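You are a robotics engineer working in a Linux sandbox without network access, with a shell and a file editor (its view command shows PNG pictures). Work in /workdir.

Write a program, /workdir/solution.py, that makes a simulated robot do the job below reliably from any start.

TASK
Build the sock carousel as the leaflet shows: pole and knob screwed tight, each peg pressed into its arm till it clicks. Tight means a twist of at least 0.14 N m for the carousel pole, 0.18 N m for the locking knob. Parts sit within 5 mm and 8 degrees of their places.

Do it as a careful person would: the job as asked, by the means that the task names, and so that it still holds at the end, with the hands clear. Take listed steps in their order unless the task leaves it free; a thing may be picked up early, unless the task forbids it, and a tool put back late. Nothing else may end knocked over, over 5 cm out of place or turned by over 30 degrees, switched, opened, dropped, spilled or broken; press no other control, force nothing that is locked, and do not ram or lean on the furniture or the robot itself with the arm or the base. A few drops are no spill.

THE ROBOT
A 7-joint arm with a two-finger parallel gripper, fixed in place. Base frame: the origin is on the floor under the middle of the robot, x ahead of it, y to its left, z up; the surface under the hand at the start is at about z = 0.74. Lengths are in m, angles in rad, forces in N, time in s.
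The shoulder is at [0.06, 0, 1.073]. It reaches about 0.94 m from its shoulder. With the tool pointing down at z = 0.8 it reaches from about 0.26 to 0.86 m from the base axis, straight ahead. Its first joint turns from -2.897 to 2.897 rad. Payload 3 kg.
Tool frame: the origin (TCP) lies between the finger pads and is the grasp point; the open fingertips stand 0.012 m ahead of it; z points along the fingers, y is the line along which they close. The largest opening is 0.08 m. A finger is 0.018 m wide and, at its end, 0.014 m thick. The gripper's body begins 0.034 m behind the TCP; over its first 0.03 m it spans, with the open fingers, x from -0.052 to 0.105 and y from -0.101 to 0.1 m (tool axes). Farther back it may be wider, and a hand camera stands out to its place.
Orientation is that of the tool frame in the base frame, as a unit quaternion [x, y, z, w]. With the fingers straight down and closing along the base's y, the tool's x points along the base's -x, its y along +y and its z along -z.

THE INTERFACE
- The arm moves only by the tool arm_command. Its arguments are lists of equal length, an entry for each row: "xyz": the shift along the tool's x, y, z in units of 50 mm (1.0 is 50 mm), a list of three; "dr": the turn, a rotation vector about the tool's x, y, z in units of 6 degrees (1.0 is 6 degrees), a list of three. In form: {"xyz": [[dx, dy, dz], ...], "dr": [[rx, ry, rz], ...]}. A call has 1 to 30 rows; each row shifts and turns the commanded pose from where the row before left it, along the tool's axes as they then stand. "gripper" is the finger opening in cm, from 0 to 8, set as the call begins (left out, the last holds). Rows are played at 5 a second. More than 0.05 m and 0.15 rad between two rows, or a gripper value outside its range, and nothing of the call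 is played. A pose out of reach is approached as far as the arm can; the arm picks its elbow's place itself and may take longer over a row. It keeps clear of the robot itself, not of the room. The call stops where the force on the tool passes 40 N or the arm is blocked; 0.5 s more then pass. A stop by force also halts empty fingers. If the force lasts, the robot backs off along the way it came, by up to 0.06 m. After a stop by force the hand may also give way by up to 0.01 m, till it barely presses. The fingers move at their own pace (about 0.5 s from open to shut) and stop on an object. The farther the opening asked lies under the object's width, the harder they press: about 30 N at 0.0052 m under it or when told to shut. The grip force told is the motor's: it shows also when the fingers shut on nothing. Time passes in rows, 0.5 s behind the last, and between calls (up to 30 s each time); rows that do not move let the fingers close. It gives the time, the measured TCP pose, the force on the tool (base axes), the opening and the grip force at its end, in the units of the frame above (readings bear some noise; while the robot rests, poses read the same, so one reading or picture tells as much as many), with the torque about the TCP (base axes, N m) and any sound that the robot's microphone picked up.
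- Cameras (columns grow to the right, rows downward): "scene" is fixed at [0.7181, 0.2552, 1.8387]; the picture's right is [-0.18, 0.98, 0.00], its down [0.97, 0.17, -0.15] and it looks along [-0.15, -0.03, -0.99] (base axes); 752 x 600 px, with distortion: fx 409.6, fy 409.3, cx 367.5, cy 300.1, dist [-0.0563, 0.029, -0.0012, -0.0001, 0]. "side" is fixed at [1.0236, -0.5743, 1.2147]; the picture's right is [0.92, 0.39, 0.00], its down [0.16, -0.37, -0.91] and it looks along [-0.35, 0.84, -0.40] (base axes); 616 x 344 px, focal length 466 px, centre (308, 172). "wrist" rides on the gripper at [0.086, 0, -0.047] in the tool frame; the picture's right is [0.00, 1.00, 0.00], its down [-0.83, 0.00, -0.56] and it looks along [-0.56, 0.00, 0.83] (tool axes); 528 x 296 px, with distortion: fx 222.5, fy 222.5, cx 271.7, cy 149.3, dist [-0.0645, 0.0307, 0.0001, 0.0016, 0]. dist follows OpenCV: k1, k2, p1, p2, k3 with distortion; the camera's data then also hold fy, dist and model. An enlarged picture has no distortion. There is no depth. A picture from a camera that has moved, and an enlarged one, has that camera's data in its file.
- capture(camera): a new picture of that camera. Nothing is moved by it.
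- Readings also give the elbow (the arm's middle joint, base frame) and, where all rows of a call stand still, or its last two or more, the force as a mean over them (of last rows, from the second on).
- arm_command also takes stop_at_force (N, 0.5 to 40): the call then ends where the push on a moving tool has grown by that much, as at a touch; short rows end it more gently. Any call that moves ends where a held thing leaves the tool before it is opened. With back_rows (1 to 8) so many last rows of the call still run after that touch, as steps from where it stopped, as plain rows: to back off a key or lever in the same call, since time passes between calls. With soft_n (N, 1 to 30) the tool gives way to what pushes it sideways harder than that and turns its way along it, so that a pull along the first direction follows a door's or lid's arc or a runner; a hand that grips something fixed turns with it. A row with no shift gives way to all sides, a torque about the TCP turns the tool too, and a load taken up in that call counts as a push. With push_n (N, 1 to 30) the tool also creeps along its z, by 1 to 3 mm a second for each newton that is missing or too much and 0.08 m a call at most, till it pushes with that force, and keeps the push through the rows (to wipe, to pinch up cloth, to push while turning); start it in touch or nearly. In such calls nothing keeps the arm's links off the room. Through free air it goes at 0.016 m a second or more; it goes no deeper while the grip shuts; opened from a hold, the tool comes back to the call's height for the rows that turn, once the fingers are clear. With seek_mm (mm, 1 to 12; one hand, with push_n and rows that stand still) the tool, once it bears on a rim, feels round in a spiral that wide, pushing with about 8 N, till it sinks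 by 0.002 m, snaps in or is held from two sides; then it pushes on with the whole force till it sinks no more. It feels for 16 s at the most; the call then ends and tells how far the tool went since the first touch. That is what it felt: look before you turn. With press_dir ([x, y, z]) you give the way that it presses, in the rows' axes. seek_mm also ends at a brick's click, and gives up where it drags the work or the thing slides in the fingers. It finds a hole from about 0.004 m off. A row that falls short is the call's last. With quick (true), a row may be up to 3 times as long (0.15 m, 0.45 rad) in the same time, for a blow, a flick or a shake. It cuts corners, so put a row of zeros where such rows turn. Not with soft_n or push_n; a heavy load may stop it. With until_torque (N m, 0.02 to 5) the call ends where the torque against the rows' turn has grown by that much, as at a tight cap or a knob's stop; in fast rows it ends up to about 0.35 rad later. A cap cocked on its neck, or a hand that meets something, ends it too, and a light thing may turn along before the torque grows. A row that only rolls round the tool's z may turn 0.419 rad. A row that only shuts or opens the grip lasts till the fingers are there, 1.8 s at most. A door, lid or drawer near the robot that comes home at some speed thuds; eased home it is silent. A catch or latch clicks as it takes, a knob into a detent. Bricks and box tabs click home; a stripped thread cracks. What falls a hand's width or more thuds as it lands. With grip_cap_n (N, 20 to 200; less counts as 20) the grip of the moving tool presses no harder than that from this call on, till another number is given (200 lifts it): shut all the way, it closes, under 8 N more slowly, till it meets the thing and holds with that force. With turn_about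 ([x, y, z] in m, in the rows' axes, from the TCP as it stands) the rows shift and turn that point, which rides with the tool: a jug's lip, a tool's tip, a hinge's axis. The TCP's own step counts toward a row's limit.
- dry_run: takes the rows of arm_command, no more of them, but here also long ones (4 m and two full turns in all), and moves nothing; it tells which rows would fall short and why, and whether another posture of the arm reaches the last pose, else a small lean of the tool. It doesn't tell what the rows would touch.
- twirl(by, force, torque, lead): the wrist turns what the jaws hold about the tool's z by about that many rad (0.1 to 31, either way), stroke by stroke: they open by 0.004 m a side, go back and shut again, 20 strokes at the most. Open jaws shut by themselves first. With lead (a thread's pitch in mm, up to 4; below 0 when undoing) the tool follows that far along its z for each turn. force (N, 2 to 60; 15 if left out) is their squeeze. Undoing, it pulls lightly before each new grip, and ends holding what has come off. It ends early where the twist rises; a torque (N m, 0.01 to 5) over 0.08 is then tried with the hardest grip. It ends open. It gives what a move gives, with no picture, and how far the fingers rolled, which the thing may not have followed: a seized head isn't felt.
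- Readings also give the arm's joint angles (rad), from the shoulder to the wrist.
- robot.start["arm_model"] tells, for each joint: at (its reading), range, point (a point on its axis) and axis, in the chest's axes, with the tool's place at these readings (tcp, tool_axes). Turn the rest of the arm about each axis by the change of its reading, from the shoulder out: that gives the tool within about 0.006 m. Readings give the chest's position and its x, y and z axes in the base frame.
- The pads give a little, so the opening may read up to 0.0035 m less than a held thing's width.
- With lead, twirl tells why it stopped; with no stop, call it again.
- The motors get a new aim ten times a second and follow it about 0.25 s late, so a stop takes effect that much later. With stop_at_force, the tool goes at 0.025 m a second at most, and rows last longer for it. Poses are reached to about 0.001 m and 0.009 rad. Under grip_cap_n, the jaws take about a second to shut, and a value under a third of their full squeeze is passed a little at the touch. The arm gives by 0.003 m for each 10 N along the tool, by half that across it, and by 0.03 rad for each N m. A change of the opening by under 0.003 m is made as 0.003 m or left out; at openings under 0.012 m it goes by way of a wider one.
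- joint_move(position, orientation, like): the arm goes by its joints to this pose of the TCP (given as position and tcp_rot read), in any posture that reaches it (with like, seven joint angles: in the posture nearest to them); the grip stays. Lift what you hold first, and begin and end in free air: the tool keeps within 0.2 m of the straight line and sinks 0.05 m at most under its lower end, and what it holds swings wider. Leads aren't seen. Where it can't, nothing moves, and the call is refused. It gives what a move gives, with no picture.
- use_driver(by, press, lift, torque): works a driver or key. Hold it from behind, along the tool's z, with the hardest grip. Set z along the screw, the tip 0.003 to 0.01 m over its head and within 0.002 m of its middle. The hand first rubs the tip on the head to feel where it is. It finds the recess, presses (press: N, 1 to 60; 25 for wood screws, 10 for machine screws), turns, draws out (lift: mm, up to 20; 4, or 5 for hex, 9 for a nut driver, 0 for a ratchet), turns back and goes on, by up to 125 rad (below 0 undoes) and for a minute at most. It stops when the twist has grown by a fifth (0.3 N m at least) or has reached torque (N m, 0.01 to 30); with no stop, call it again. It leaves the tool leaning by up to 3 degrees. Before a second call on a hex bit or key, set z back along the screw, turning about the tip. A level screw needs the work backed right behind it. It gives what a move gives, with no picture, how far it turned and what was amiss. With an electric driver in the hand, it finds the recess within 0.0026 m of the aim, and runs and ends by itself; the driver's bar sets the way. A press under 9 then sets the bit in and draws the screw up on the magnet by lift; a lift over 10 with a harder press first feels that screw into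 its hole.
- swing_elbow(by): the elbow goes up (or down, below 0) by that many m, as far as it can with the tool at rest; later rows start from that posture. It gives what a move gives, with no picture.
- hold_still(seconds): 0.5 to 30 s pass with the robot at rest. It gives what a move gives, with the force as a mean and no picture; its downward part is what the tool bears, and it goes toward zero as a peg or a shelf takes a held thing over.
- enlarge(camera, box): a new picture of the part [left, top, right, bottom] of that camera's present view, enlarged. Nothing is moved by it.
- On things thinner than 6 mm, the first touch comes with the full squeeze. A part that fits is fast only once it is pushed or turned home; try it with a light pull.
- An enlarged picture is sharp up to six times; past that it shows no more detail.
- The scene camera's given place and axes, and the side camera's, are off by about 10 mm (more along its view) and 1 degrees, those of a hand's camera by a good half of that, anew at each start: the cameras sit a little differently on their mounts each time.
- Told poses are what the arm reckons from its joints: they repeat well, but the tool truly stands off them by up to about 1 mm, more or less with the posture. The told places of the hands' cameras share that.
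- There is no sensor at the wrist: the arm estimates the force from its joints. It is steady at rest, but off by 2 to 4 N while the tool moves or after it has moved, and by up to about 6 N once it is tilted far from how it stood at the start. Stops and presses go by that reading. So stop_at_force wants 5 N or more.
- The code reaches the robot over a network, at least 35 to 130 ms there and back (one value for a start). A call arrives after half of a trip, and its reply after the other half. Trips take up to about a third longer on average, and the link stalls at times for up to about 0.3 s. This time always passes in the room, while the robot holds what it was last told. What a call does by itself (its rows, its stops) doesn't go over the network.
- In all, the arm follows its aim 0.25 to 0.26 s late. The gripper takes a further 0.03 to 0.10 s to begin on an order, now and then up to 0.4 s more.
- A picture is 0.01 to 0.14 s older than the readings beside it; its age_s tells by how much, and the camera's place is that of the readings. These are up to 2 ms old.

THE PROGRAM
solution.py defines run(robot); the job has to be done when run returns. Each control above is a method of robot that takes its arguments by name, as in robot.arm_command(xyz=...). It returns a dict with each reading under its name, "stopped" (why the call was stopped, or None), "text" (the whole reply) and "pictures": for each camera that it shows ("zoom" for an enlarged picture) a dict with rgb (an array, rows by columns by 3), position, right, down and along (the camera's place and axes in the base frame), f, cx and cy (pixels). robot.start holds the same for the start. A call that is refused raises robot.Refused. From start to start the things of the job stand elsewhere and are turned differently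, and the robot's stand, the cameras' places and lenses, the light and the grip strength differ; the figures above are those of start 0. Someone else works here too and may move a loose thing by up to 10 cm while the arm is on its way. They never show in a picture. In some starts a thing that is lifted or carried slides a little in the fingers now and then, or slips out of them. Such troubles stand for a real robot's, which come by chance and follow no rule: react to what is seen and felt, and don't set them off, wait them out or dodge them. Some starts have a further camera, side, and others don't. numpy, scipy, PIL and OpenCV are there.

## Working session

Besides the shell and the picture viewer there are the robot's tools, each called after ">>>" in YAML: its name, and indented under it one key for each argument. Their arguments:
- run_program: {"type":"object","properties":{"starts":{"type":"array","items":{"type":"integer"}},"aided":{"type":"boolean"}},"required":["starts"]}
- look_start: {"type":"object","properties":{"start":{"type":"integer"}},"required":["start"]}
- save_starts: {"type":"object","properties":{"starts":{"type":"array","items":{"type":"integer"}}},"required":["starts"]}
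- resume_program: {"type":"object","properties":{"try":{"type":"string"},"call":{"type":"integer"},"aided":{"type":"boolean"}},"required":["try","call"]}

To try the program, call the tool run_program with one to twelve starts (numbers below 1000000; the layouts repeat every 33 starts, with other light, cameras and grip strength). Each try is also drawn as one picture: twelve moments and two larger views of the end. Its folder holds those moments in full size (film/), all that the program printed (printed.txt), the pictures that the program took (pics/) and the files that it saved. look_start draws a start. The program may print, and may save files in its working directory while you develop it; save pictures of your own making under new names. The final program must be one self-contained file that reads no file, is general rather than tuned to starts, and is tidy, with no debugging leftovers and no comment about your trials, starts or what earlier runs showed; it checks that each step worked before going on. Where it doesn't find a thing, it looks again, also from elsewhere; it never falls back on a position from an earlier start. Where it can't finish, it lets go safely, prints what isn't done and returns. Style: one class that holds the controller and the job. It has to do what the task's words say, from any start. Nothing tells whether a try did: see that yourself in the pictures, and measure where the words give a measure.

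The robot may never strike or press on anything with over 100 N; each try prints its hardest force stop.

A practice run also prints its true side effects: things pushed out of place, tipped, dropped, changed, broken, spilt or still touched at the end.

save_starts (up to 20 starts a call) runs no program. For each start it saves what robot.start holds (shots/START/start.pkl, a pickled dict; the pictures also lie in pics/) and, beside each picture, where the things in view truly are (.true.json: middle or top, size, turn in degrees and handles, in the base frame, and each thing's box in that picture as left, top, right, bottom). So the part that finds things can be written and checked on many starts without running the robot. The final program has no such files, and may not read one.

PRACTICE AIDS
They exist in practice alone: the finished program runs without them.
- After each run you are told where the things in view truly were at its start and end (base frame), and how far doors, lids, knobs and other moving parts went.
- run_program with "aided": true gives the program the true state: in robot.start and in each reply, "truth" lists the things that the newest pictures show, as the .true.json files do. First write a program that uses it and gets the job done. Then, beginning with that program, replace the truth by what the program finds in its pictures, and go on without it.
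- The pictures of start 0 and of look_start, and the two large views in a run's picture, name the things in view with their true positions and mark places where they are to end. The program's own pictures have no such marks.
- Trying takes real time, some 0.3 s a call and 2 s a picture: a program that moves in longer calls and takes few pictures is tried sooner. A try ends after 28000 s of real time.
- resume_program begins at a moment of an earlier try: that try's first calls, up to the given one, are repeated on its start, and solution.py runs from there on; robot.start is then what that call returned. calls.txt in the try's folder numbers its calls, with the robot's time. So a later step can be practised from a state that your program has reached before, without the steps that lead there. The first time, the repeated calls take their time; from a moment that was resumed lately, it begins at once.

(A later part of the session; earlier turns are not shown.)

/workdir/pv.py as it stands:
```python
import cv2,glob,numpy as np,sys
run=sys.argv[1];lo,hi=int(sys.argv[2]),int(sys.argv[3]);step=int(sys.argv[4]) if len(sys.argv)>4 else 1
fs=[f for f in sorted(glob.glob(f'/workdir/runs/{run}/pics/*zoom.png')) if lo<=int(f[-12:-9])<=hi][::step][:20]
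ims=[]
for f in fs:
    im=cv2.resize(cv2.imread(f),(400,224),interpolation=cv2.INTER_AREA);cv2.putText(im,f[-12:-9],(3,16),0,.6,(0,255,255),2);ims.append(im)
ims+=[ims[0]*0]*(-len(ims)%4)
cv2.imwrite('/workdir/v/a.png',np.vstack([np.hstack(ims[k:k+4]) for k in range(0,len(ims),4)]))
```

View /workdir/v/a.png

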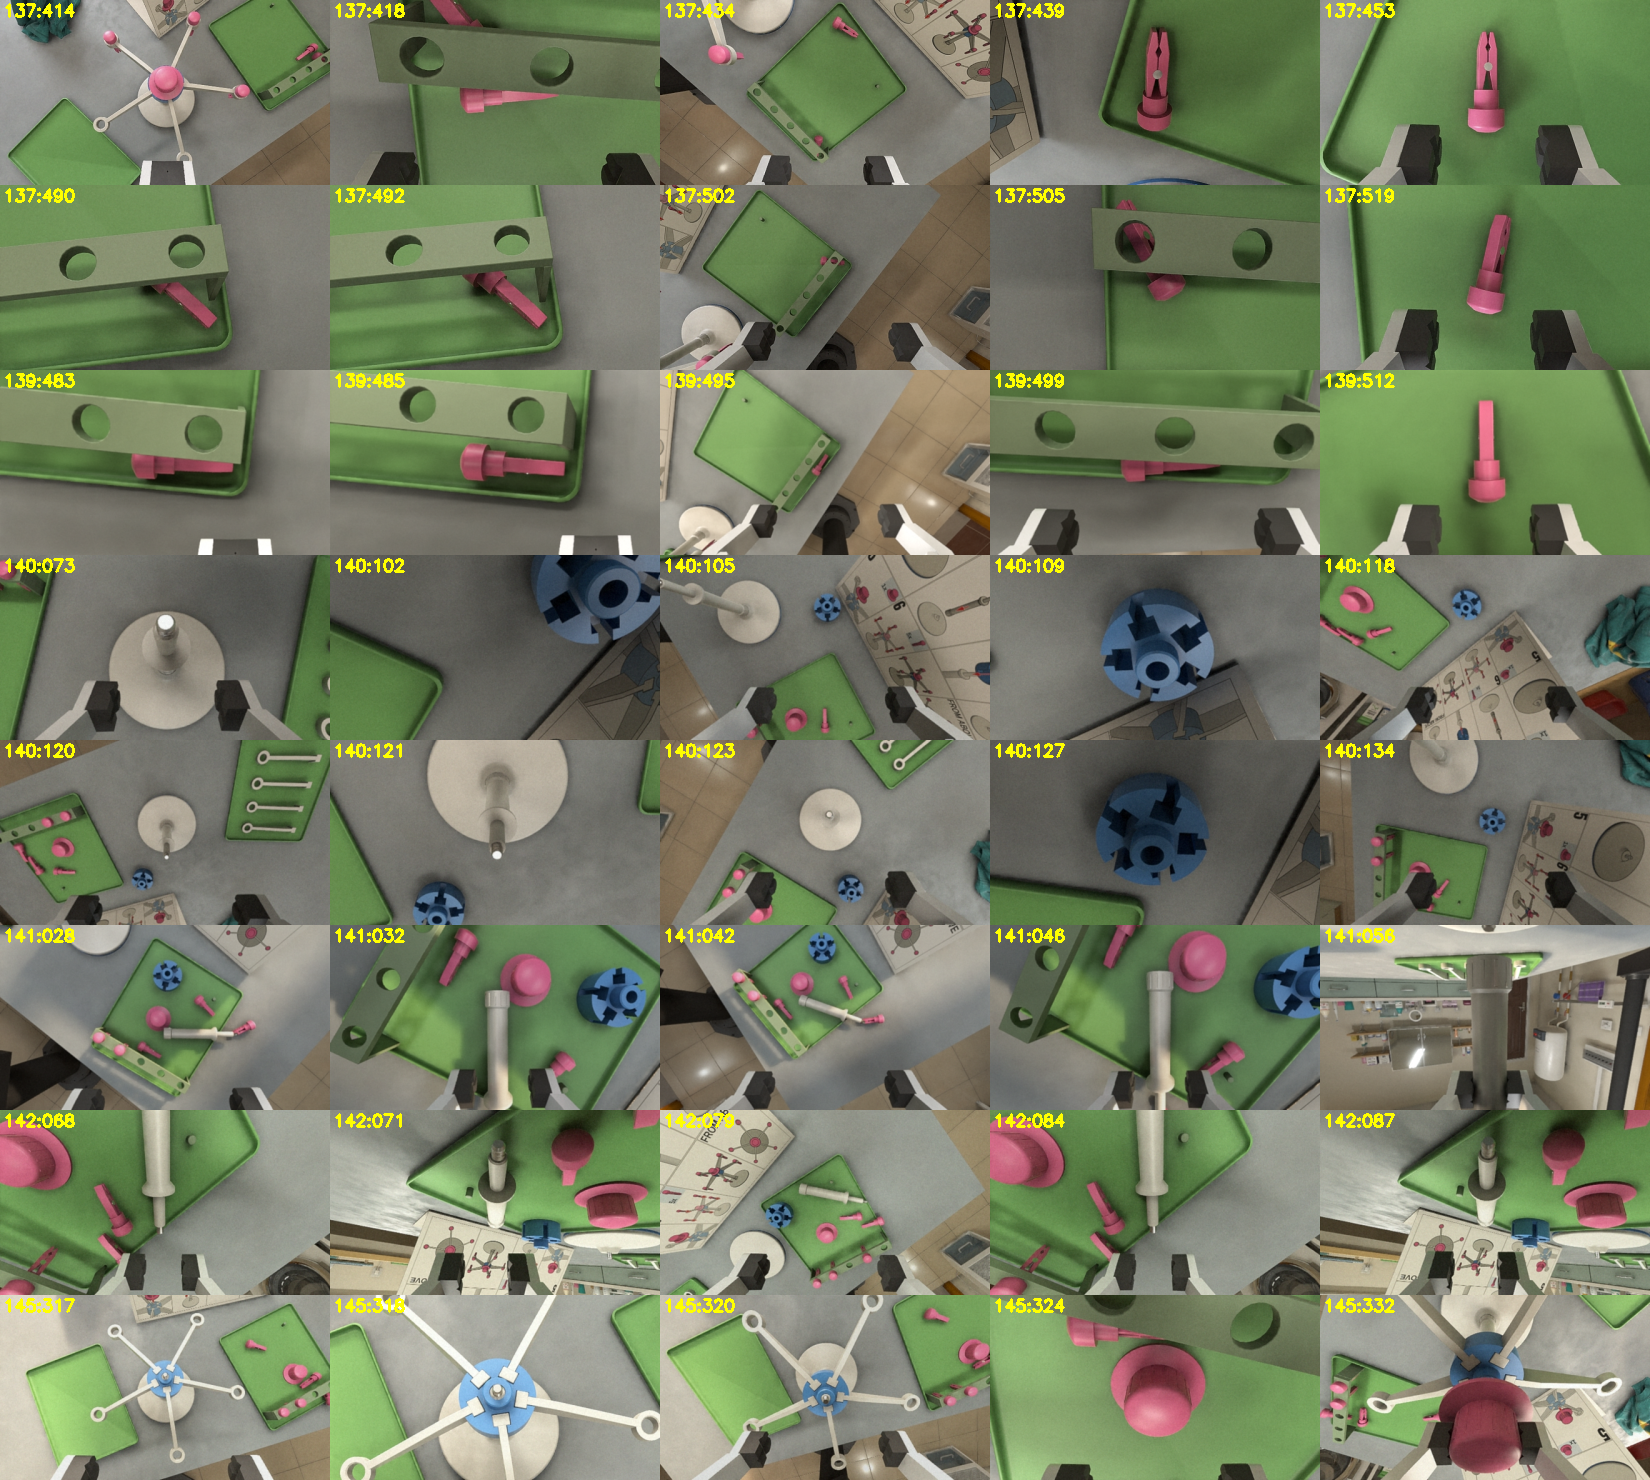

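>>> run_program:
  starts: [147,148,149,150,151,88,89,91,92,94]

```text
start 147: the program ran to its end; ended at 1216 s after 500 calls; force stops 0; side effects: none; picture: runs/062_start147/film.png
truly, at the start (base frame, m): weighted carousel foot middle [0.605, 0.447, 0.761], turned 180.0 degrees; slotted hub middle [0.831, 0.305, 0.764], turned 141.0 degrees; carousel arm middle [0.294, 0.485, 0.755], turned -33.0 degrees; carousel arm middle [0.324, 0.532, 0.755], turned -33.0 degrees; carousel arm middle [0.355, 0.579, 0.755], turned -33.0 degrees; carousel arm middle [0.385, 0.626, 0.755], turned -33.0 degrees; carousel arm middle [0.416, 0.673, 0.755], turned -33.0 degrees; carousel pole middle [0.88, 0.236, 0.759], turned 6.0 degrees; locking knob middle [0.829, 0.143, 0.76], turned -167.0 degrees; swivel peg middle [0.675, 0.196, 0.777], turned -36.0 degrees; swivel peg middle [0.715, 0.167, 0.777], turned -36.0 degrees; swivel peg middle [0.851, 0.046, 0.757], turned -36.0 degrees; swivel peg middle [0.9, 0.18, 0.752], turned 59.0 degrees; swivel peg middle [0.801, 0.071, 0.757], turned 54.0 degrees
truly, at the end (base frame, m): weighted carousel foot middle [0.605, 0.447, 0.761], turned 179.0 degrees; slotted hub middle [0.605, 0.447, 0.91], turned 3.0 degrees; carousel arm middle [0.687, 0.451, 0.904], turned 3.0 degrees; carousel arm middle [0.628, 0.526, 0.904], turned 74.0 degrees; carousel arm middle [0.634, 0.37, 0.904], turned -69.0 degrees; carousel arm middle [0.54, 0.396, 0.904], turned -142.0 degrees; carousel arm middle [0.537, 0.493, 0.904], turned 146.0 degrees; carousel pole middle [0.605, 0.447, 0.856], turned -46.0 degrees; locking knob middle [0.605, 0.447, 0.933], turned 117.0 degrees; swivel peg middle [0.741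, 0.453, 0.885], turned -159.0 degrees; swivel peg middle [0.643, 0.578, 0.885], turned -174.0 degrees; swivel peg middle [0.492, 0.524, 0.885], turned -135.0 degrees; swivel peg middle [0.653, 0.319, 0.885], turned -155.0 degrees; swivel peg middle [0.498, 0.362, 0.885], turned -41.0 degrees
The carousel is built.

start 148: the program ran to its end; ended at 1121 s after 481 calls; force stops 0; side effects: none; picture: runs/062_start148/film.png
truly, at the start (base frame, m): weighted carousel foot middle [0.45, 0.385, 0.761], turned 40.0 degrees; slotted hub middle [0.736, 0.283, 0.764], turned 16.0 degrees; carousel arm middle [0.104, 0.447, 0.755], turned -45.0 degrees; carousel arm middle [0.143, 0.487, 0.755], turned -45.0 degrees; carousel arm middle [0.183, 0.526, 0.755], turned -45.0 degrees; carousel arm middle [0.223, 0.566, 0.755], turned -45.0 degrees; carousel arm middle [0.262, 0.605, 0.755], turned -45.0 degrees; carousel pole middle [0.806, 0.202, 0.83], turned -44.0 degrees; locking knob middle [0.705, 0.187, 0.76], turned -147.0 degrees; swivel peg middle [0.541, 0.171, 0.777], turned -44.0 degrees; swivel peg middle [0.578, 0.136, 0.777], turned -44.0 degrees; swivel peg middle [0.788, 0.12, 0.759], turned 48.0 degrees; swivel peg middle [0.789, 0.066, 0.749], turned -30.0 degrees; swivel peg middle [0.672, 0.08, 0.752], turned 81.0 degrees; green peg tray middle [0.686, 0.178, 0.767], turned -44.0 degrees
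truly, at the end (base frame, m): weighted carousel foot middle [0.356, 0.365, 0.761], turned 32.0 degrees; slotted hub middle [0.356, 0.365, 0.91], turned 75.0 degrees; carousel arm middle [0.385, 0.289, 0.904], turned -69.0 degrees; carousel arm middle [0.292, 0.314, 0.904], turned -142.0 degrees; carousel arm middle [0.288, 0.411, 0.904], turned 147.0 degrees; carousel arm middle [0.438, 0.369, 0.904], turned 2.0 degrees; carousel arm middle [0.378, 0.445, 0.904], turned 74.0 degrees; carousel pole middle [0.356, 0.365, 0.856], turned 8.0 degrees; locking knob middle [0.356, 0.365, 0.933], turned 150.0 degrees; swivel peg middle [0.393, 0.497, 0.885], turned -65.0 degrees; swivel peg middle [0.493, 0.371, 0.885], turned 19.0 degrees; swivel peg middle [0.404, 0.238, 0.885], turned -26.0 degrees; swivel peg middle [0.242, 0.441, 0.885], turned -67.0 degrees; swivel peg middle [0.249, 0.28, 0.885], turned -55.0 degrees
The carousel is built.

start 149: the program ran to its end; ended at 1078 s after 465 calls; force stops 0; side effects: none; picture: runs/062_start149/film.png
truly, at the start (base frame, m): weighted carousel foot middle [0.472, 0.352, 0.761], turned -48.0 degrees; slotted hub middle [0.744, 0.26, 0.764], turned -30.0 degrees; carousel arm middle [0.206, 0.389, 0.755], turned -27.0 degrees; carousel arm middle [0.231, 0.439, 0.755], turned -27.0 degrees; carousel arm middle [0.256, 0.489, 0.755], turned -27.0 degrees; carousel arm middle [0.281, 0.539, 0.755], turned -27.0 degrees; carousel arm middle [0.306, 0.589, 0.755], turned -27.0 degrees; carousel pole middle [0.836, 0.193, 0.759], turned 110.0 degrees; locking knob middle [0.805, 0.132, 0.76], turned -12.0 degrees; swivel peg middle [0.605, 0.121, 0.777], turned -30.0 degrees; swivel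 peg middle [0.648, 0.096, 0.777], turned -30.0 degrees; swivel peg middle [0.721, 0.153, 0.752], turned 71.0 degrees; swivel peg middle [0.843, 0.063, 0.749], turned -19.0 degrees; swivel peg middle [0.778, 0.02, 0.777], turned -30.0 degrees; green arm tray middle [0.256, 0.489, 0.746], turned -27.0 degrees
truly, at the end (base frame, m): weighted carousel foot middle [0.445, 0.3, 0.761], turned -48.0 degrees; slotted hub middle [0.444, 0.3, 0.91], turned -72.0 degrees; carousel arm middle [0.377, 0.253, 0.904], turned -145.0 degrees; carousel arm middle [0.468, 0.221, 0.904], turned -73.0 degrees; carousel arm middle [0.527, 0.298, 0.904], turned -1.0 degrees; carousel arm middle [0.378, 0.349, 0.904], turned 143.0 degrees; carousel arm middle [0.472, 0.377, 0.904], turned 70.0 degrees; carousel pole middle [0.445, 0.3, 0.856], turned 27.0 degrees; locking knob middle [0.445, 0.3, 0.933], turned 132.0 degrees; swivel peg middle [0.581, 0.296, 0.885], turned 126.0 degrees; swivel peg middle [0.491, 0.428, 0.885], turned 159.0 degrees; swivel peg middle [0.335, 0.381, 0.885], turned 64.0 degrees; swivel peg middle [0.332, 0.222, 0.885], turned -122.0 degrees; swivel peg middle [0.484, 0.169, 0.885], turned 13.0 degrees
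The carousel is built.

start 150: the program ran to its end; ended at 1149 s after 397 calls; force stops 0; side effects: none; picture: runs/062_start150/film.png
truly, at the start (base frame, m): weighted carousel foot middle [0.576, 0.136, 0.761], turned 119.0 degrees; slotted hub middle [0.752, 0.024, 0.764], turned -139.0 degrees; carousel arm middle [0.308, 0.236, 0.755], turned -55.0 degrees; carousel arm middle [0.354, 0.268, 0.755], turned -55.0 degrees; carousel arm middle [0.4, 0.3, 0.755], turned -55.0 degrees; carousel arm middle [0.445, 0.333, 0.755], turned -55.0 degrees; carousel arm middle [0.491, 0.365, 0.755], turned -55.0 degrees; carousel pole middle [0.853, -0.104, 0.76], turned -70.0 degrees; locking knob middle [0.755, -0.148, 0.76], turned 137.0 degrees; swivel peg middle [0.602, -0.102, 0.777], turned -47.0 degrees; swivel peg middle [0.637, -0.139, 0.777], turned -47.0 degrees; swivel peg middle [0.654, -0.201, 0.757], turned 44.0 degrees; swivel peg middle [0.931, -0.172, 0.749], turned 159.0 degrees; swivel peg middle [0.773, -0.082, 0.752], turned 164.0 degrees; green arm tray middle [0.4, 0.3, 0.746], turned -55.0 degrees
truly, at the end (base frame, m): weighted carousel foot middle [0.575, 0.135, 0.761], turned 116.0 degrees; slotted hub middle [0.575, 0.135, 0.91], turned -112.0 degrees; carousel arm middle [0.544, 0.058, 0.902], turned -112.0 degrees; carousel arm middle [0.556, 0.215, 0.902], turned 104.0 degrees; carousel arm middle [0.638, 0.081, 0.902], turned -40.0 degrees; carousel arm middle [0.611, 0.226, 0.751], turned -5.0 degrees; carousel arm middle [0.645, 0.178, 0.902], turned 32.0 degrees; carousel pole middle [0.575, 0.135, 0.856], turned -9.0 degrees; locking knob middle [0.755, -0.148, 0.76], turned 137.0 degrees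; swivel peg middle [0.602, -0.102, 0.777], turned -47.0 degrees; swivel peg middle [0.637, -0.139, 0.777], turned -47.0 degrees; swivel peg middle [0.654, -0.201, 0.757], turned 44.0 degrees; swivel peg middle [0.775, -0.013, 0.753], turned -159.0 degrees; swivel peg middle [0.773, -0.082, 0.752], turned 164.0 degrees; green arm tray middle [0.4, 0.3, 0.746], turned -55.0 degrees; leaflet middle [0.947, 0.148, 0.873], turned -41.0 degrees
The carousel is not finished, for the fingers met something. Still to be fitted: arm, knob, peg, peg, peg, peg, peg.

start 151: the program ran to its end; ended at 1342 s after 513 calls; force stops 0; side effects: none; picture: runs/062_start151/film.png
truly, at the start (base frame, m): weighted carousel foot middle [0.511, 0.243, 0.761], turned 66.0 degrees; slotted hub middle [0.759, 0.134, 0.764], turned -13.0 degrees; carousel arm middle [0.212, 0.365, 0.755], turned -39.0 degrees; carousel arm middle [0.247, 0.409, 0.755], turned -39.0 degrees; carousel arm middle [0.282, 0.453, 0.755], turned -39.0 degrees; carousel arm middle [0.317, 0.496, 0.755], turned -39.0 degrees; carousel arm middle [0.352, 0.54, 0.755], turned -39.0 degrees; carousel pole middle [0.833, -0.023, 0.759], turned 107.0 degrees; locking knob middle [0.771, 0.0, 0.76], turned -81.0 degrees; swivel peg middle [0.608, 0.052, 0.777], turned -58.0 degrees; swivel peg middle [0.634, 0.009, 0.777], turned -58.0 degrees; swivel peg middle [0.839, 0.027, 0.752], turned -118.0 degrees; swivel peg middle [0.714, -0.067, 0.752], turned 179.0 degrees; swivel peg middle [0.699, -0.144, 0.759], turned 17.0 degrees; green arm tray middle [0.282, 0.453, 0.746], turned -39.0 degrees
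truly, at the end (base frame, m): weighted carousel foot middle [0.513, 0.245, 0.761], turned 62.0 degrees; slotted hub middle [0.512, 0.245, 0.91], turned -5.0 degrees; carousel arm middle [0.531, 0.165, 0.904], turned -77.0 degrees; carousel arm middle [0.442, 0.202, 0.904], turned -148.0 degrees; carousel arm middle [0.544, 0.321, 0.904], turned 68.0 degrees; carousel arm middle [0.45, 0.298, 0.904], turned 140.0 degrees; carousel arm middle [0.594, 0.238, 0.904], turned -5.0 degrees; carousel pole middle [0.513, 0.245, 0.856], turned 67.0 degrees; locking knob middle [0.513, 0.245, 0.933], turned -14.0 degrees; swivel peg middle [0.565, 0.371, 0.885], turned -144.0 degrees; swivel peg middle [0.649, 0.234, 0.885], turned 84.0 degrees; swivel peg middle [0.396, 0.174, 0.885], turned -53.0 degrees; swivel peg middle [0.543, 0.112, 0.885], turned 7.0 degrees; swivel peg middle [0.408, 0.333, 0.885], turned 27.0 degrees
The carousel is built.

start 88: the program ran to its end; ended at 1013 s after 466 calls; force stops 0; side effects: none; picture: runs/062_start88/film.png
truly, at the start (base frame, m): weighted carousel foot middle [0.617, 0.332, 0.761], turned 63.0 degrees; slotted hub middle [0.857, 0.15, 0.764], turned -174.0 degrees; carousel arm middle [0.307, 0.464, 0.755], turned -45.0 degrees; carousel arm middle [0.347, 0.504, 0.755], turned -45.0 degrees; carousel arm middle [0.387, 0.543, 0.755], turned -45.0 degrees; carousel arm middle [0.426, 0.583, 0.755], turned -45.0 degrees; carousel arm middle [0.466, 0.622, 0.755], turned -45.0 degrees; carousel pole middle [0.936, 0.098, 0.83], turned -47.0 degrees; locking knob middle [0.814, 0.025, 0.76], turned 163.0 degrees; swivel peg middle [0.67, 0.084, 0.777], turned -47.0 degrees; swivel peg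 middle [0.704, 0.047, 0.777], turned -47.0 degrees; swivel peg middle [0.903, 0.037, 0.752], turned -1.0 degrees; swivel peg middle [0.765, -0.051, 0.752], turned -46.0 degrees; swivel peg middle [0.922, -0.058, 0.748], turned 88.0 degrees; green arm tray middle [0.387, 0.543, 0.746], turned -45.0 degrees
truly, at the end (base frame, m): weighted carousel foot middle [0.616, 0.331, 0.761], turned 52.0 degrees; slotted hub middle [0.616, 0.332, 0.91], turned -81.0 degrees; carousel arm middle [0.628, 0.25, 0.904], turned -81.0 degrees; carousel arm middle [0.558, 0.39, 0.904], turned 134.0 degrees; carousel arm middle [0.543, 0.295, 0.904], turned -153.0 degrees; carousel arm middle [0.697, 0.318, 0.904], turned -9.0 degrees; carousel arm middle [0.653, 0.405, 0.904], turned 63.0 degrees; carousel pole middle [0.616, 0.331, 0.856], turned -28.0 degrees; locking knob middle [0.616, 0.331, 0.933], turned -77.0 degrees; swivel peg middle [0.751, 0.31, 0.885], turned -148.0 degrees; swivel peg middle [0.678, 0.453, 0.885], turned 169.0 degrees; swivel peg middle [0.637, 0.196, 0.885], turned -46.0 degrees; swivel peg middle [0.494, 0.271, 0.885], turned -39.0 degrees; swivel peg middle [0.52, 0.429, 0.885], turned -124.0 degrees
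The carousel is built.

start 89: the program ran to its end; ended at 1089 s after 473 calls; force stops 0; side effects: none; picture: runs/062_start89/film.png
truly, at the start (base frame, m): weighted carousel foot middle [0.594, 0.266, 0.761], turned 53.0 degrees; slotted hub middle [0.773, 0.278, 0.76], turned 52.0 degrees; carousel arm middle [0.248, 0.397, 0.755], turned -57.0 degrees; carousel arm middle [0.295, 0.428, 0.755], turned -57.0 degrees; carousel arm middle [0.342, 0.459, 0.755], turned -57.0 degrees; carousel arm middle [0.389, 0.489, 0.755], turned -57.0 degrees; carousel arm middle [0.436, 0.52, 0.755], turned -57.0 degrees; carousel pole middle [0.825, 0.068, 0.759], turned 17.0 degrees; locking knob middle [0.896, 0.028, 0.76], turned -30.0 degrees; swivel peg middle [0.689, 0.048, 0.777], turned -42.0 degrees; swivel peg middle [0.726, 0.014, 0.777], turned -42.0 degrees; swivel peg middle [0.823, -0.112, 0.756], turned 85.0 degrees; swivel peg middle [0.83, -0.008, 0.752], turned 23.0 degrees; swivel peg middle [0.939, -0.025, 0.756], turned -42.0 degrees; green arm tray middle [0.342, 0.459, 0.746], turned -57.0 degrees
truly, at the end (base frame, m): weighted carousel foot middle [0.593, 0.266, 0.761], turned 50.0 degrees; slotted hub middle [0.593, 0.266, 0.91], turned 67.0 degrees; carousel arm middle [0.611, 0.186, 0.904], turned -77.0 degrees; carousel arm middle [0.531, 0.319, 0.904], turned 140.0 degrees; carousel arm middle [0.523, 0.223, 0.904], turned -148.0 degrees; carousel arm middle [0.675, 0.259, 0.904], turned -4.0 degrees; carousel arm middle [0.625, 0.341, 0.904], turned 67.0 degrees; carousel pole middle [0.593, 0.266, 0.856], turned -33.0 degrees; locking knob middle [0.593, 0.266, 0.933], turned 154.0 degrees; swivel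 peg middle [0.646, 0.392, 0.885], turned 49.0 degrees; swivel peg middle [0.729, 0.256, 0.885], turned 4.0 degrees; swivel peg middle [0.624, 0.133, 0.885], turned 7.0 degrees; swivel peg middle [0.489, 0.355, 0.885], turned 35.0 degrees; swivel peg middle [0.476, 0.195, 0.885], turned -75.0 degrees
The carousel is built.

start 91: the program ran to its end; ended at 972 s after 437 calls; force stops 0; side effects: none; picture: runs/062_start91/film.png
truly, at the start (base frame, m): weighted carousel foot middle [0.457, 0.372, 0.761], turned -138.0 degrees; slotted hub middle [0.629, 0.327, 0.76], turned -126.0 degrees; carousel arm middle [0.161, 0.48, 0.755], turned -36.0 degrees; carousel arm middle [0.194, 0.526, 0.755], turned -36.0 degrees; carousel arm middle [0.226, 0.571, 0.755], turned -36.0 degrees; carousel arm middle [0.259, 0.617, 0.755], turned -36.0 degrees; carousel arm middle [0.292, 0.662, 0.755], turned -36.0 degrees; carousel pole middle [0.729, 0.165, 0.759], turned -65.0 degrees; locking knob middle [0.705, 0.071, 0.76], turned 14.0 degrees; swivel peg middle [0.534, 0.123, 0.777], turned -41.0 degrees; swivel peg middle [0.572, 0.09, 0.777], turned -41.0 degrees; swivel peg middle [0.609, 0.057, 0.777], turned -41.0 degrees; swivel peg middle [0.835, 0.112, 0.756], turned -41.0 degrees; swivel peg middle [0.684, -0.009, 0.777], turned -41.0 degrees; green peg tray middle [0.679, 0.136, 0.767], turned -41.0 degrees
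truly, at the end (base frame, m): weighted carousel foot middle [0.457, 0.372, 0.761], turned -147.0 degrees; slotted hub middle [0.457, 0.372, 0.91], turned 0.0 degrees; carousel arm middle [0.39, 0.325, 0.904], turned -145.0 degrees; carousel arm middle [0.392, 0.422, 0.904], turned 142.0 degrees; carousel arm middle [0.539, 0.371, 0.904], turned 0.0 degrees; carousel arm middle [0.484, 0.45, 0.904], turned 71.0 degrees; carousel arm middle [0.481, 0.293, 0.904], turned -73.0 degrees; carousel pole middle [0.457, 0.372, 0.856], turned 7.0 degrees; locking knob middle [0.457, 0.372, 0.933], turned -114.0 degrees; swivel peg middle [0.502, 0.501, 0.885], turned 24.0 degrees; swivel peg middle [0.594, 0.371, 0.885], turned -65.0 degrees; swivel peg middle [0.349, 0.455, 0.885], turned -131.0 degrees; swivel peg middle [0.345, 0.294, 0.885], turned -55.0 degrees; swivel peg middle [0.497, 0.241, 0.885], turned 86.0 degrees
The carousel is built.

start 92: the program ran to its end; ended at 971 s after 450 calls; force stops 0; side effects: none; picture: runs/062_start92/film.png
truly, at the start (base frame, m): weighted carousel foot middle [0.543, 0.196, 0.761], turned 8.0 degrees; slotted hub middle [0.72, 0.087, 0.764], turned 49.0 degrees; carousel arm middle [0.236, 0.396, 0.755], turned -78.0 degrees; carousel arm middle [0.291, 0.407, 0.755], turned -78.0 degrees; carousel arm middle [0.346, 0.418, 0.755], turned -78.0 degrees; carousel arm middle [0.401, 0.429, 0.755], turned -78.0 degrees; carousel arm middle [0.455, 0.44, 0.755], turned -78.0 degrees; carousel pole middle [0.742, -0.002, 0.759], turned -32.0 degrees; locking knob middle [0.7, -0.056, 0.76], turned -50.0 degrees; swivel peg middle [0.56, -0.03, 0.777], turned -50.0 degrees; swivel peg middle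 [0.593, -0.068, 0.777], turned -50.0 degrees; swivel peg middle [0.656, -0.184, 0.752], turned 129.0 degrees; swivel peg middle [0.733, -0.135, 0.753], turned 130.0 degrees; swivel peg middle [0.772, -0.072, 0.752], turned -94.0 degrees; green arm tray middle [0.346, 0.418, 0.746], turned -78.0 degrees
truly, at the end (base frame, m): weighted carousel foot middle [0.542, 0.194, 0.761], turned 4.0 degrees; slotted hub middle [0.542, 0.193, 0.91], turned -13.0 degrees; carousel arm middle [0.467, 0.161, 0.904], turned -157.0 degrees; carousel arm middle [0.489, 0.255, 0.904], turned 131.0 degrees; carousel arm middle [0.549, 0.111, 0.904], turned -85.0 degrees; carousel arm middle [0.585, 0.263, 0.904], turned 59.0 degrees; carousel arm middle [0.623, 0.175, 0.904], turned -13.0 degrees; carousel pole middle [0.542, 0.194, 0.856], turned 13.0 degrees; locking knob middle [0.542, 0.194, 0.933], turned 91.0 degrees; swivel peg middle [0.676, 0.163, 0.885], turned -67.0 degrees; swivel peg middle [0.613, 0.31, 0.885], turned 100.0 degrees; swivel peg middle [0.417, 0.14, 0.885], turned -65.0 degrees; swivel peg middle [0.554, 0.057, 0.885], turned -166.0 degrees; swivel peg middle [0.453, 0.296, 0.885], turned 33.0 degrees
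The carousel is built.

start 94: the program ran to its end; ended at 1437 s after 566 calls; force stops 0; side effects: none; picture: runs/062_start94/film.png
truly, at the start (base frame, m): weighted carousel foot middle [0.571, 0.166, 0.761], turned -17.0 degrees; slotted hub middle [0.855, 0.034, 0.764], turned -124.0 degrees; carousel arm middle [0.291, 0.275, 0.755], turned -43.0 degrees; carousel arm middle [0.329, 0.315, 0.755], turned -43.0 degrees; carousel arm middle [0.368, 0.356, 0.755], turned -43.0 degrees; carousel arm middle [0.406, 0.397, 0.755], turned -43.0 degrees; carousel arm middle [0.445, 0.438, 0.755], turned -43.0 degrees; carousel pole middle [0.909, -0.022, 0.759], turned -119.0 degrees; locking knob middle [0.818, -0.071, 0.76], turned 32.0 degrees; swivel peg middle [0.707, -0.014, 0.777], turned -55.0 degrees; swivel peg middle [0.736, -0.055, 0.777], turned -55.0 degrees; swivel peg middle [0.801, -0.2, 0.757], turned 35.0 degrees; swivel peg middle [0.942, -0.096, 0.757], turned 95.0 degrees; swivel peg middle [0.852, -0.165, 0.756], turned 121.0 degrees
truly, at the end (base frame, m): weighted carousel foot middle [0.59, 0.073, 0.761], turned -16.0 degrees; slotted hub middle [0.59, 0.073, 0.91], turned -103.0 degrees; carousel arm middle [0.508, 0.064, 0.904], turned -174.0 degrees; carousel arm middle [0.56, 0.149, 0.904], turned 111.0 degrees; carousel arm middle [0.661, 0.03, 0.904], turned -31.0 degrees; carousel arm middle [0.571, -0.007, 0.904], turned -104.0 degrees; carousel arm middle [0.652, 0.126, 0.904], turned 41.0 degrees; carousel pole middle [0.59, 0.073, 0.856], turned -15.0 degrees; locking knob middle [0.59, 0.073, 0.933], turned -42.0 degrees; swivel peg middle [0.541, 0.2, 0.885], turned 84.0 degrees; swivel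 peg middle [0.694, 0.162, 0.885], turned -160.0 degrees; swivel peg middle [0.557, -0.06, 0.885], turned -25.0 degrees; swivel peg middle [0.708, 0.003, 0.885], turned -61.0 degrees; swivel peg middle [0.454, 0.059, 0.885], turned -72.0 degrees
The carousel is built.
```

```bash
cd /workdir && ls runs/062_start150/pics | grep zoom.png | tr '\n' ' ' | sed 's/_zoom.png//g'; echo; awk '{printf "%s:%s:%s ", $1,$2,substr($4,1,3)}' runs/062_start150/calls.txt | tr ' ' '\n' | grep enl | tail -45 | tr '\n' ' '; python3 pv.py 062_start150 225 330
```

```text
003 006 008 011 013 016 018 021 023 026 031 046 055 056 058 059 065 068 080 092 113 120 122 128 131 149 155 159 160 162 163 172 176 184 185 187 188 200 203 211 214 215 218 226 229 230 232 233 240 245 251 254 255 257 258 264 268 270 272 276 280 285 290 293 297 303 309 314 318 323 327 330 340 343 347 354 357 361 363 373 378 383 390 395 402 410 414 416 419 426 430 435 
204:501.4:enl 211:508.6:enl 215:523.2:enl 221:538.3:enl 224:541.6:enl 225:541.8:enl 227:542.9:enl 228:543.0:enl 234:549.3:enl 237:552.9:enl 239:564.8:enl 241:581.8:enl 244:602.8:enl 248:628.9:enl 252:649.7:enl 257:658.9:enl 260:670.2:enl 263:683.0:enl 269:696.9:enl 274:718.1:enl 279:741.5:enl 283:754.5:enl 287:764.7:enl 291:782.0:enl 294:792.1:enl 303:821.7:enl 306:836.9:enl 309:847.0:enl 316:866.0:enl 319:882.9:enl 322:896.8:enl 324:901.8:enl 334:930.9:enl 338:953.7:enl 343:968.8:enl 350:987.5:enl 354:1001.8:enl 361:1023.0:enl 369:1046.0:enl 372:1064.1:enl 374:1072.6:enl 377:1084.5:enl 384:1103.5:enl 387:1120.0:enl 392:1136.2:enl 
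```

View /workdir/v/a.png

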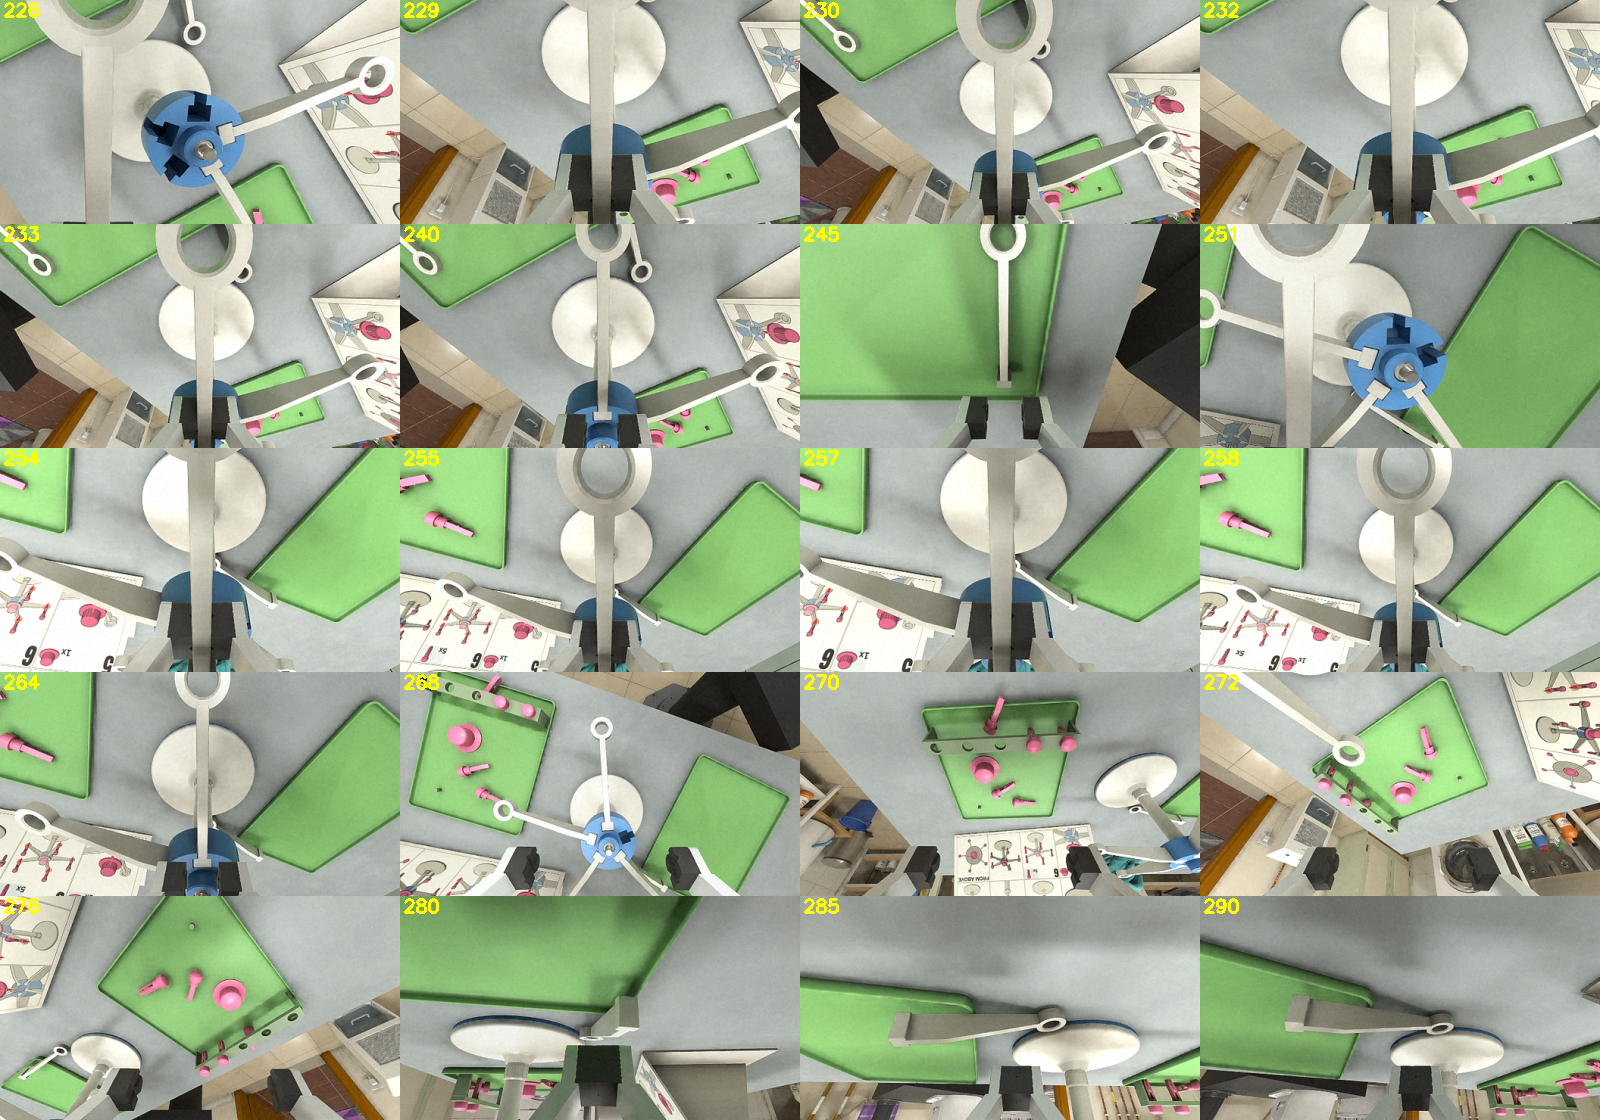

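```bash
cd /workdir && python3 pv.py 062_start150 172 218 && cp v/a.png /tmp/a1.png && python3 pv.py 062_start150 293 440 2 && python3 -c "
import cv2,numpy as np
cv2.imwrite('/workdir/v/a.png',np.vstack([cv2.imread('/tmp/a1.png'),cv2.imread('/workdir/v/a.png')]))"; sed -n 1,118p src/47_hand.py
```

```text
# ---------------------------------------------------------------- the hand and its grasps

# Boxes (x, x, y, y, z, z in mm) in the tool's axes, mirrored in y. Those of the palm carry a small margin.
PALM = np.reshape([(-25, 25, 0, 104, -50, -33.2), (-34, 34, 0, 104, -104, -48), (-54, 0, 0, 20, -88, -38),
                   (0, 108, 0, 26, -104, -33.2), (-50, 50, 0, 50, -240, -104)], (-1, 3, 2)) * MM
FINGER = np.reshape([(-8.8, 8.8, 0, 14, -6, 12), (-10.5, 10.5, 0, 20, -15, -6), (-10.5, 10.5, 0, 26.5, -34, -15)], (-1, 3, 2)) * MM
# Balls (x, y, z and radius in mm) round the wrist and the forearm, in the forearm's axes, and how far they may sway.
FOREARM = np.array([(0, 0, 0, 68), (0, 75, 0, 65), (0, 85, -70, 48), (0, 70, -140, 48), (0, 20, -210, 70), (0, 0, -290, 75)]) * MM
SWAY = np.array([0, 35, -35]) * MM
RELEASE, RETREAT, HOVER = 10 * MM, 45 * MM, 35 * MM
# Where parts are gripped: the point and the width in mm, and a cost.
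SITES = {
    'pole': [((0, 0, 152), 12, 0), ((0, 0, 95), 22, 0.2), ((0, 0, 80), 22, 0.1), ((0, 0, 62), 22, 0.1),
             ((0, 0, 45), 22, 0.4), ((0, 0, 28), 22, 0.8), ((0, 0, 137), 12, 0.6)],
    'hub': [((0, 0, 35), 24, 0), ((0, 0, 17), 64, 0.8)],
    'arm': [((50, 0, 14), 7, 0), ((70, 0, 11), 7, 0.7), ((95, 0, 9), 7, 1.2)],
    'arm on its side': [((36, 0, 11), 22, 0), ((137, 0, 5), 10, 0.3)],
    'knob': [((0, 0, 19), 38, 0), ((0, 0, 1), 60.6, 2.0)],
    'peg': [((0, 0, 52), 22, 0), ((0, 0, 37), 15.2, 1.0), ((0, 0, 24), 11, 1.2), ((0, 0, 10), 9, 1.6)],
}


def backed(tool, distance=RETREAT):
    return tool @ pose(-distance * Z)


def hand_distance(points, opening, cap):
    """How near points, given in the tool's axes, come to the hand: below zero inside it, and cap at most."""
    points, gap = np.column_stack([points[:, 0], np.abs(points[:, 1]), points[:, 2]]), cap
    for boxes in (*PALM[:, None], FINGER + [[0], [opening / 2], [0]]):
        (x0, y0, z0), (x1, y1, z1) = boxes[..., 0].min(0) - cap, boxes[..., 1].max(0) + cap
        near = points[(points[:, 2] > z0) & (points[:, 2] < z1) & (points[:, 1] < y1) & (points[:, 0] > x0) & (points[:, 0] < x1), None]
        if len(near):
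            beyond = np.maximum(boxes[..., 0] - near, near - boxes[..., 1])
            gap = min(gap, (np.linalg.norm(np.maximum(beyond, 0), axis=2) + np.minimum(beyond.max(2), 0)).min())
    return gap


def inside_hand(points, openings):
    """Which of the points, given in the tool's axes, lie inside a hand with the matching opening."""
    x, y, z = np.ascontiguousarray(points.T)
    return np.any([(x0 < x) & (x < x1) & (y0 < side) & (side < y1) & (z0 < z) & (z < z1)
                   for boxes, side in ((PALM, np.abs(y)), (FINGER, np.abs(y) - openings / 2))
                   for (x0, x1), (y0, y1), (z0, z1) in boxes], axis=0)


def hand_corners(opening):
    corners = np.vstack([block(*box) for box in (*PALM, *FINGER + [[0], [opening / 2], [0]])])
    return np.vstack([corners, corners * (1, -1, 1)])


def square_pinches(kind, T):
    """Where the jaws close squarely on a part at pose T: the point, the azimuth of the tool's x, the width and a cost."""
    level = abs(T[2, 2]) < 0.9
    along = bearing(T[:3, 2] if level and kind != 'arm' else T[:3, 0])
    sites = SITES['arm on its side' if kind == 'arm' and abs(T[2, 1]) > 0.7 else kind]
    return [(apply(T, np.array(site) * MM), along + skew * DEG, width * MM, cost)
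            for site, width, cost in sites for skew in range(0, 180, 180 if level or kind == 'arm' else 15)]


def squaring(kind, T, jaws):
    """The turn, as a rotation vector, by which jaws that close along a direction square up a part at pose T."""
    own = jaws @ T[:3, :3]
    across = T[:3, :3] @ (own * ((np.abs(own) == np.abs(own).max()) if kind == 'arm' else (1, 1, 0)))
    return unit(np.cross(across, jaws)) * angle_between(across, jaws)


def rough_pinches(kind, T):
    """Likewise for a lying peg that is only to be moved: end to end, or askew."""
    along, cloud = bearing(T[:3, 2]), apply(T, SHAPES[kind].cloud)
    point = T[:3, 3] + 30 * MM * heading(along) + 2 * MM * Z
    pinches = [(point, along + (90 + skew) * DEG, 60 * MM, 1.3 + 0.05 * abs(skew)) for skew in (0, 7, -7)]
    for (site, _, cost), skew in itertools.product(SITES[kind], (15, -15, 30, -30, 45, -45)):
        point, azimuth = apply(T, np.array(site) * MM), along + skew * DEG
        across = (cloud - point) @ about_z(azimuth)
        span = across[np.abs(across[:, 0]) < 10 * MM, 1]
        point += (span.max() + span.min()) / 2 * heading(azimuth + np.pi / 2)
        pinches.append((point, azimuth, np.ptp(span), cost / 3 + 0.8 + abs(skew) / 35))
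    return pinches


def make_grasps(kind, T, rough):
    """Tool poses that close on a part at pose T, with the part's width, its pose once gripped, and a cost."""
    leans = (0, -10, 10) if rough else (0, -6, 6, -12, 12) if abs(T[2, 2]) < 0.9 or kind == 'arm' else (0,)
    slants = np.arange(-67.5, 68, 7.5) if abs(T[2, 2]) < 0.9 else np.arange(-90, 91, 15)
    backs = [(back, 0) for back in (0, 3, 6, 8.5, 10)]  # how far the TCP stays back along the fingers, and how far up
    backs = np.array(backs + [(0, 6), (0, 10), (6, 5)] * rough)[:, ::-1 if kind == 'peg' and T[2, 2] > 0.9 else 1]
    middle, tools, rows = apply(T, SHAPES[kind].cloud.mean(0)), [], []
    askew = rough and kind == 'peg'
    pinches = (rough_pinches if askew else square_pinches)(kind, T)
    for (point, azimuth, width, cost), flip, lean in itertools.product(pinches, (0, np.pi), leans):
        leaning = turn(lean * DEG * heading(azimuth))
        twist = np.zeros(3) if askew else squaring(kind, T, leaning @ heading(azimuth + np.pi / 2))
        gripped = pose(point, turn(twist)) @ pose(-point) @ T
        cost += 8 * np.linalg.norm((point - middle)[:2]) + 3 * np.linalg.norm(twist)
        fan = np.tile(pose(point), (len(slants), len(backs), 1, 1))
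        fan[..., :3, :3] = (leaning @ facing_down(azimuth + flip) @ turn(np.outer(slants * DEG, Y)))[:, None]
        fan[..., :3, 3] += (backs[:, 1:] * Z - backs[:, :1] * fan[..., :3, 2]) * MM
        tools.append(fan.reshape(-1, 4, 4))
        rows += [(width, gripped, cost + 0.004 * back ** 2) for back in backs.sum(1)] * len(slants)
    widths, gripped, costs = map(np.array, zip(*rows))
    return Record(tools=np.vstack(tools), widths=widths, gripped=gripped, costs=costs, rough=rough)


def awkwardness(tools, most_lean=0.35):
    """A cost for tool poses that slant or whose jaws are not level. Infinite if unfit or plainly out of reach."""
    slant, lean = np.arccos(np.clip(-tools[:, 2, 2], -1, 1)), np.abs(tools[:, 2, 1])
    wrist = tools[:, :3, 3] - 0.207 * tools[:, :3, 2] - SHOULDER
    along = (wrist * tools[:, :3, 2]).sum(1)
    stretch = np.hypot(along, np.linalg.norm(wrist - along[:, None] * tools[:, :3, 2], axis=1) - 0.088)
    cost = 0.5 * slant ** 2 + 6 * np.maximum(slant - 60 * DEG, 0) + (lean / most_lean) ** 2
    return np.where((slant < 95 * DEG) & (lean < most_lean) & (stretch < 0.72), cost, np.inf)


def tightness(gap):
    return 0.15 * max(0, 5 - gap / MM)
```

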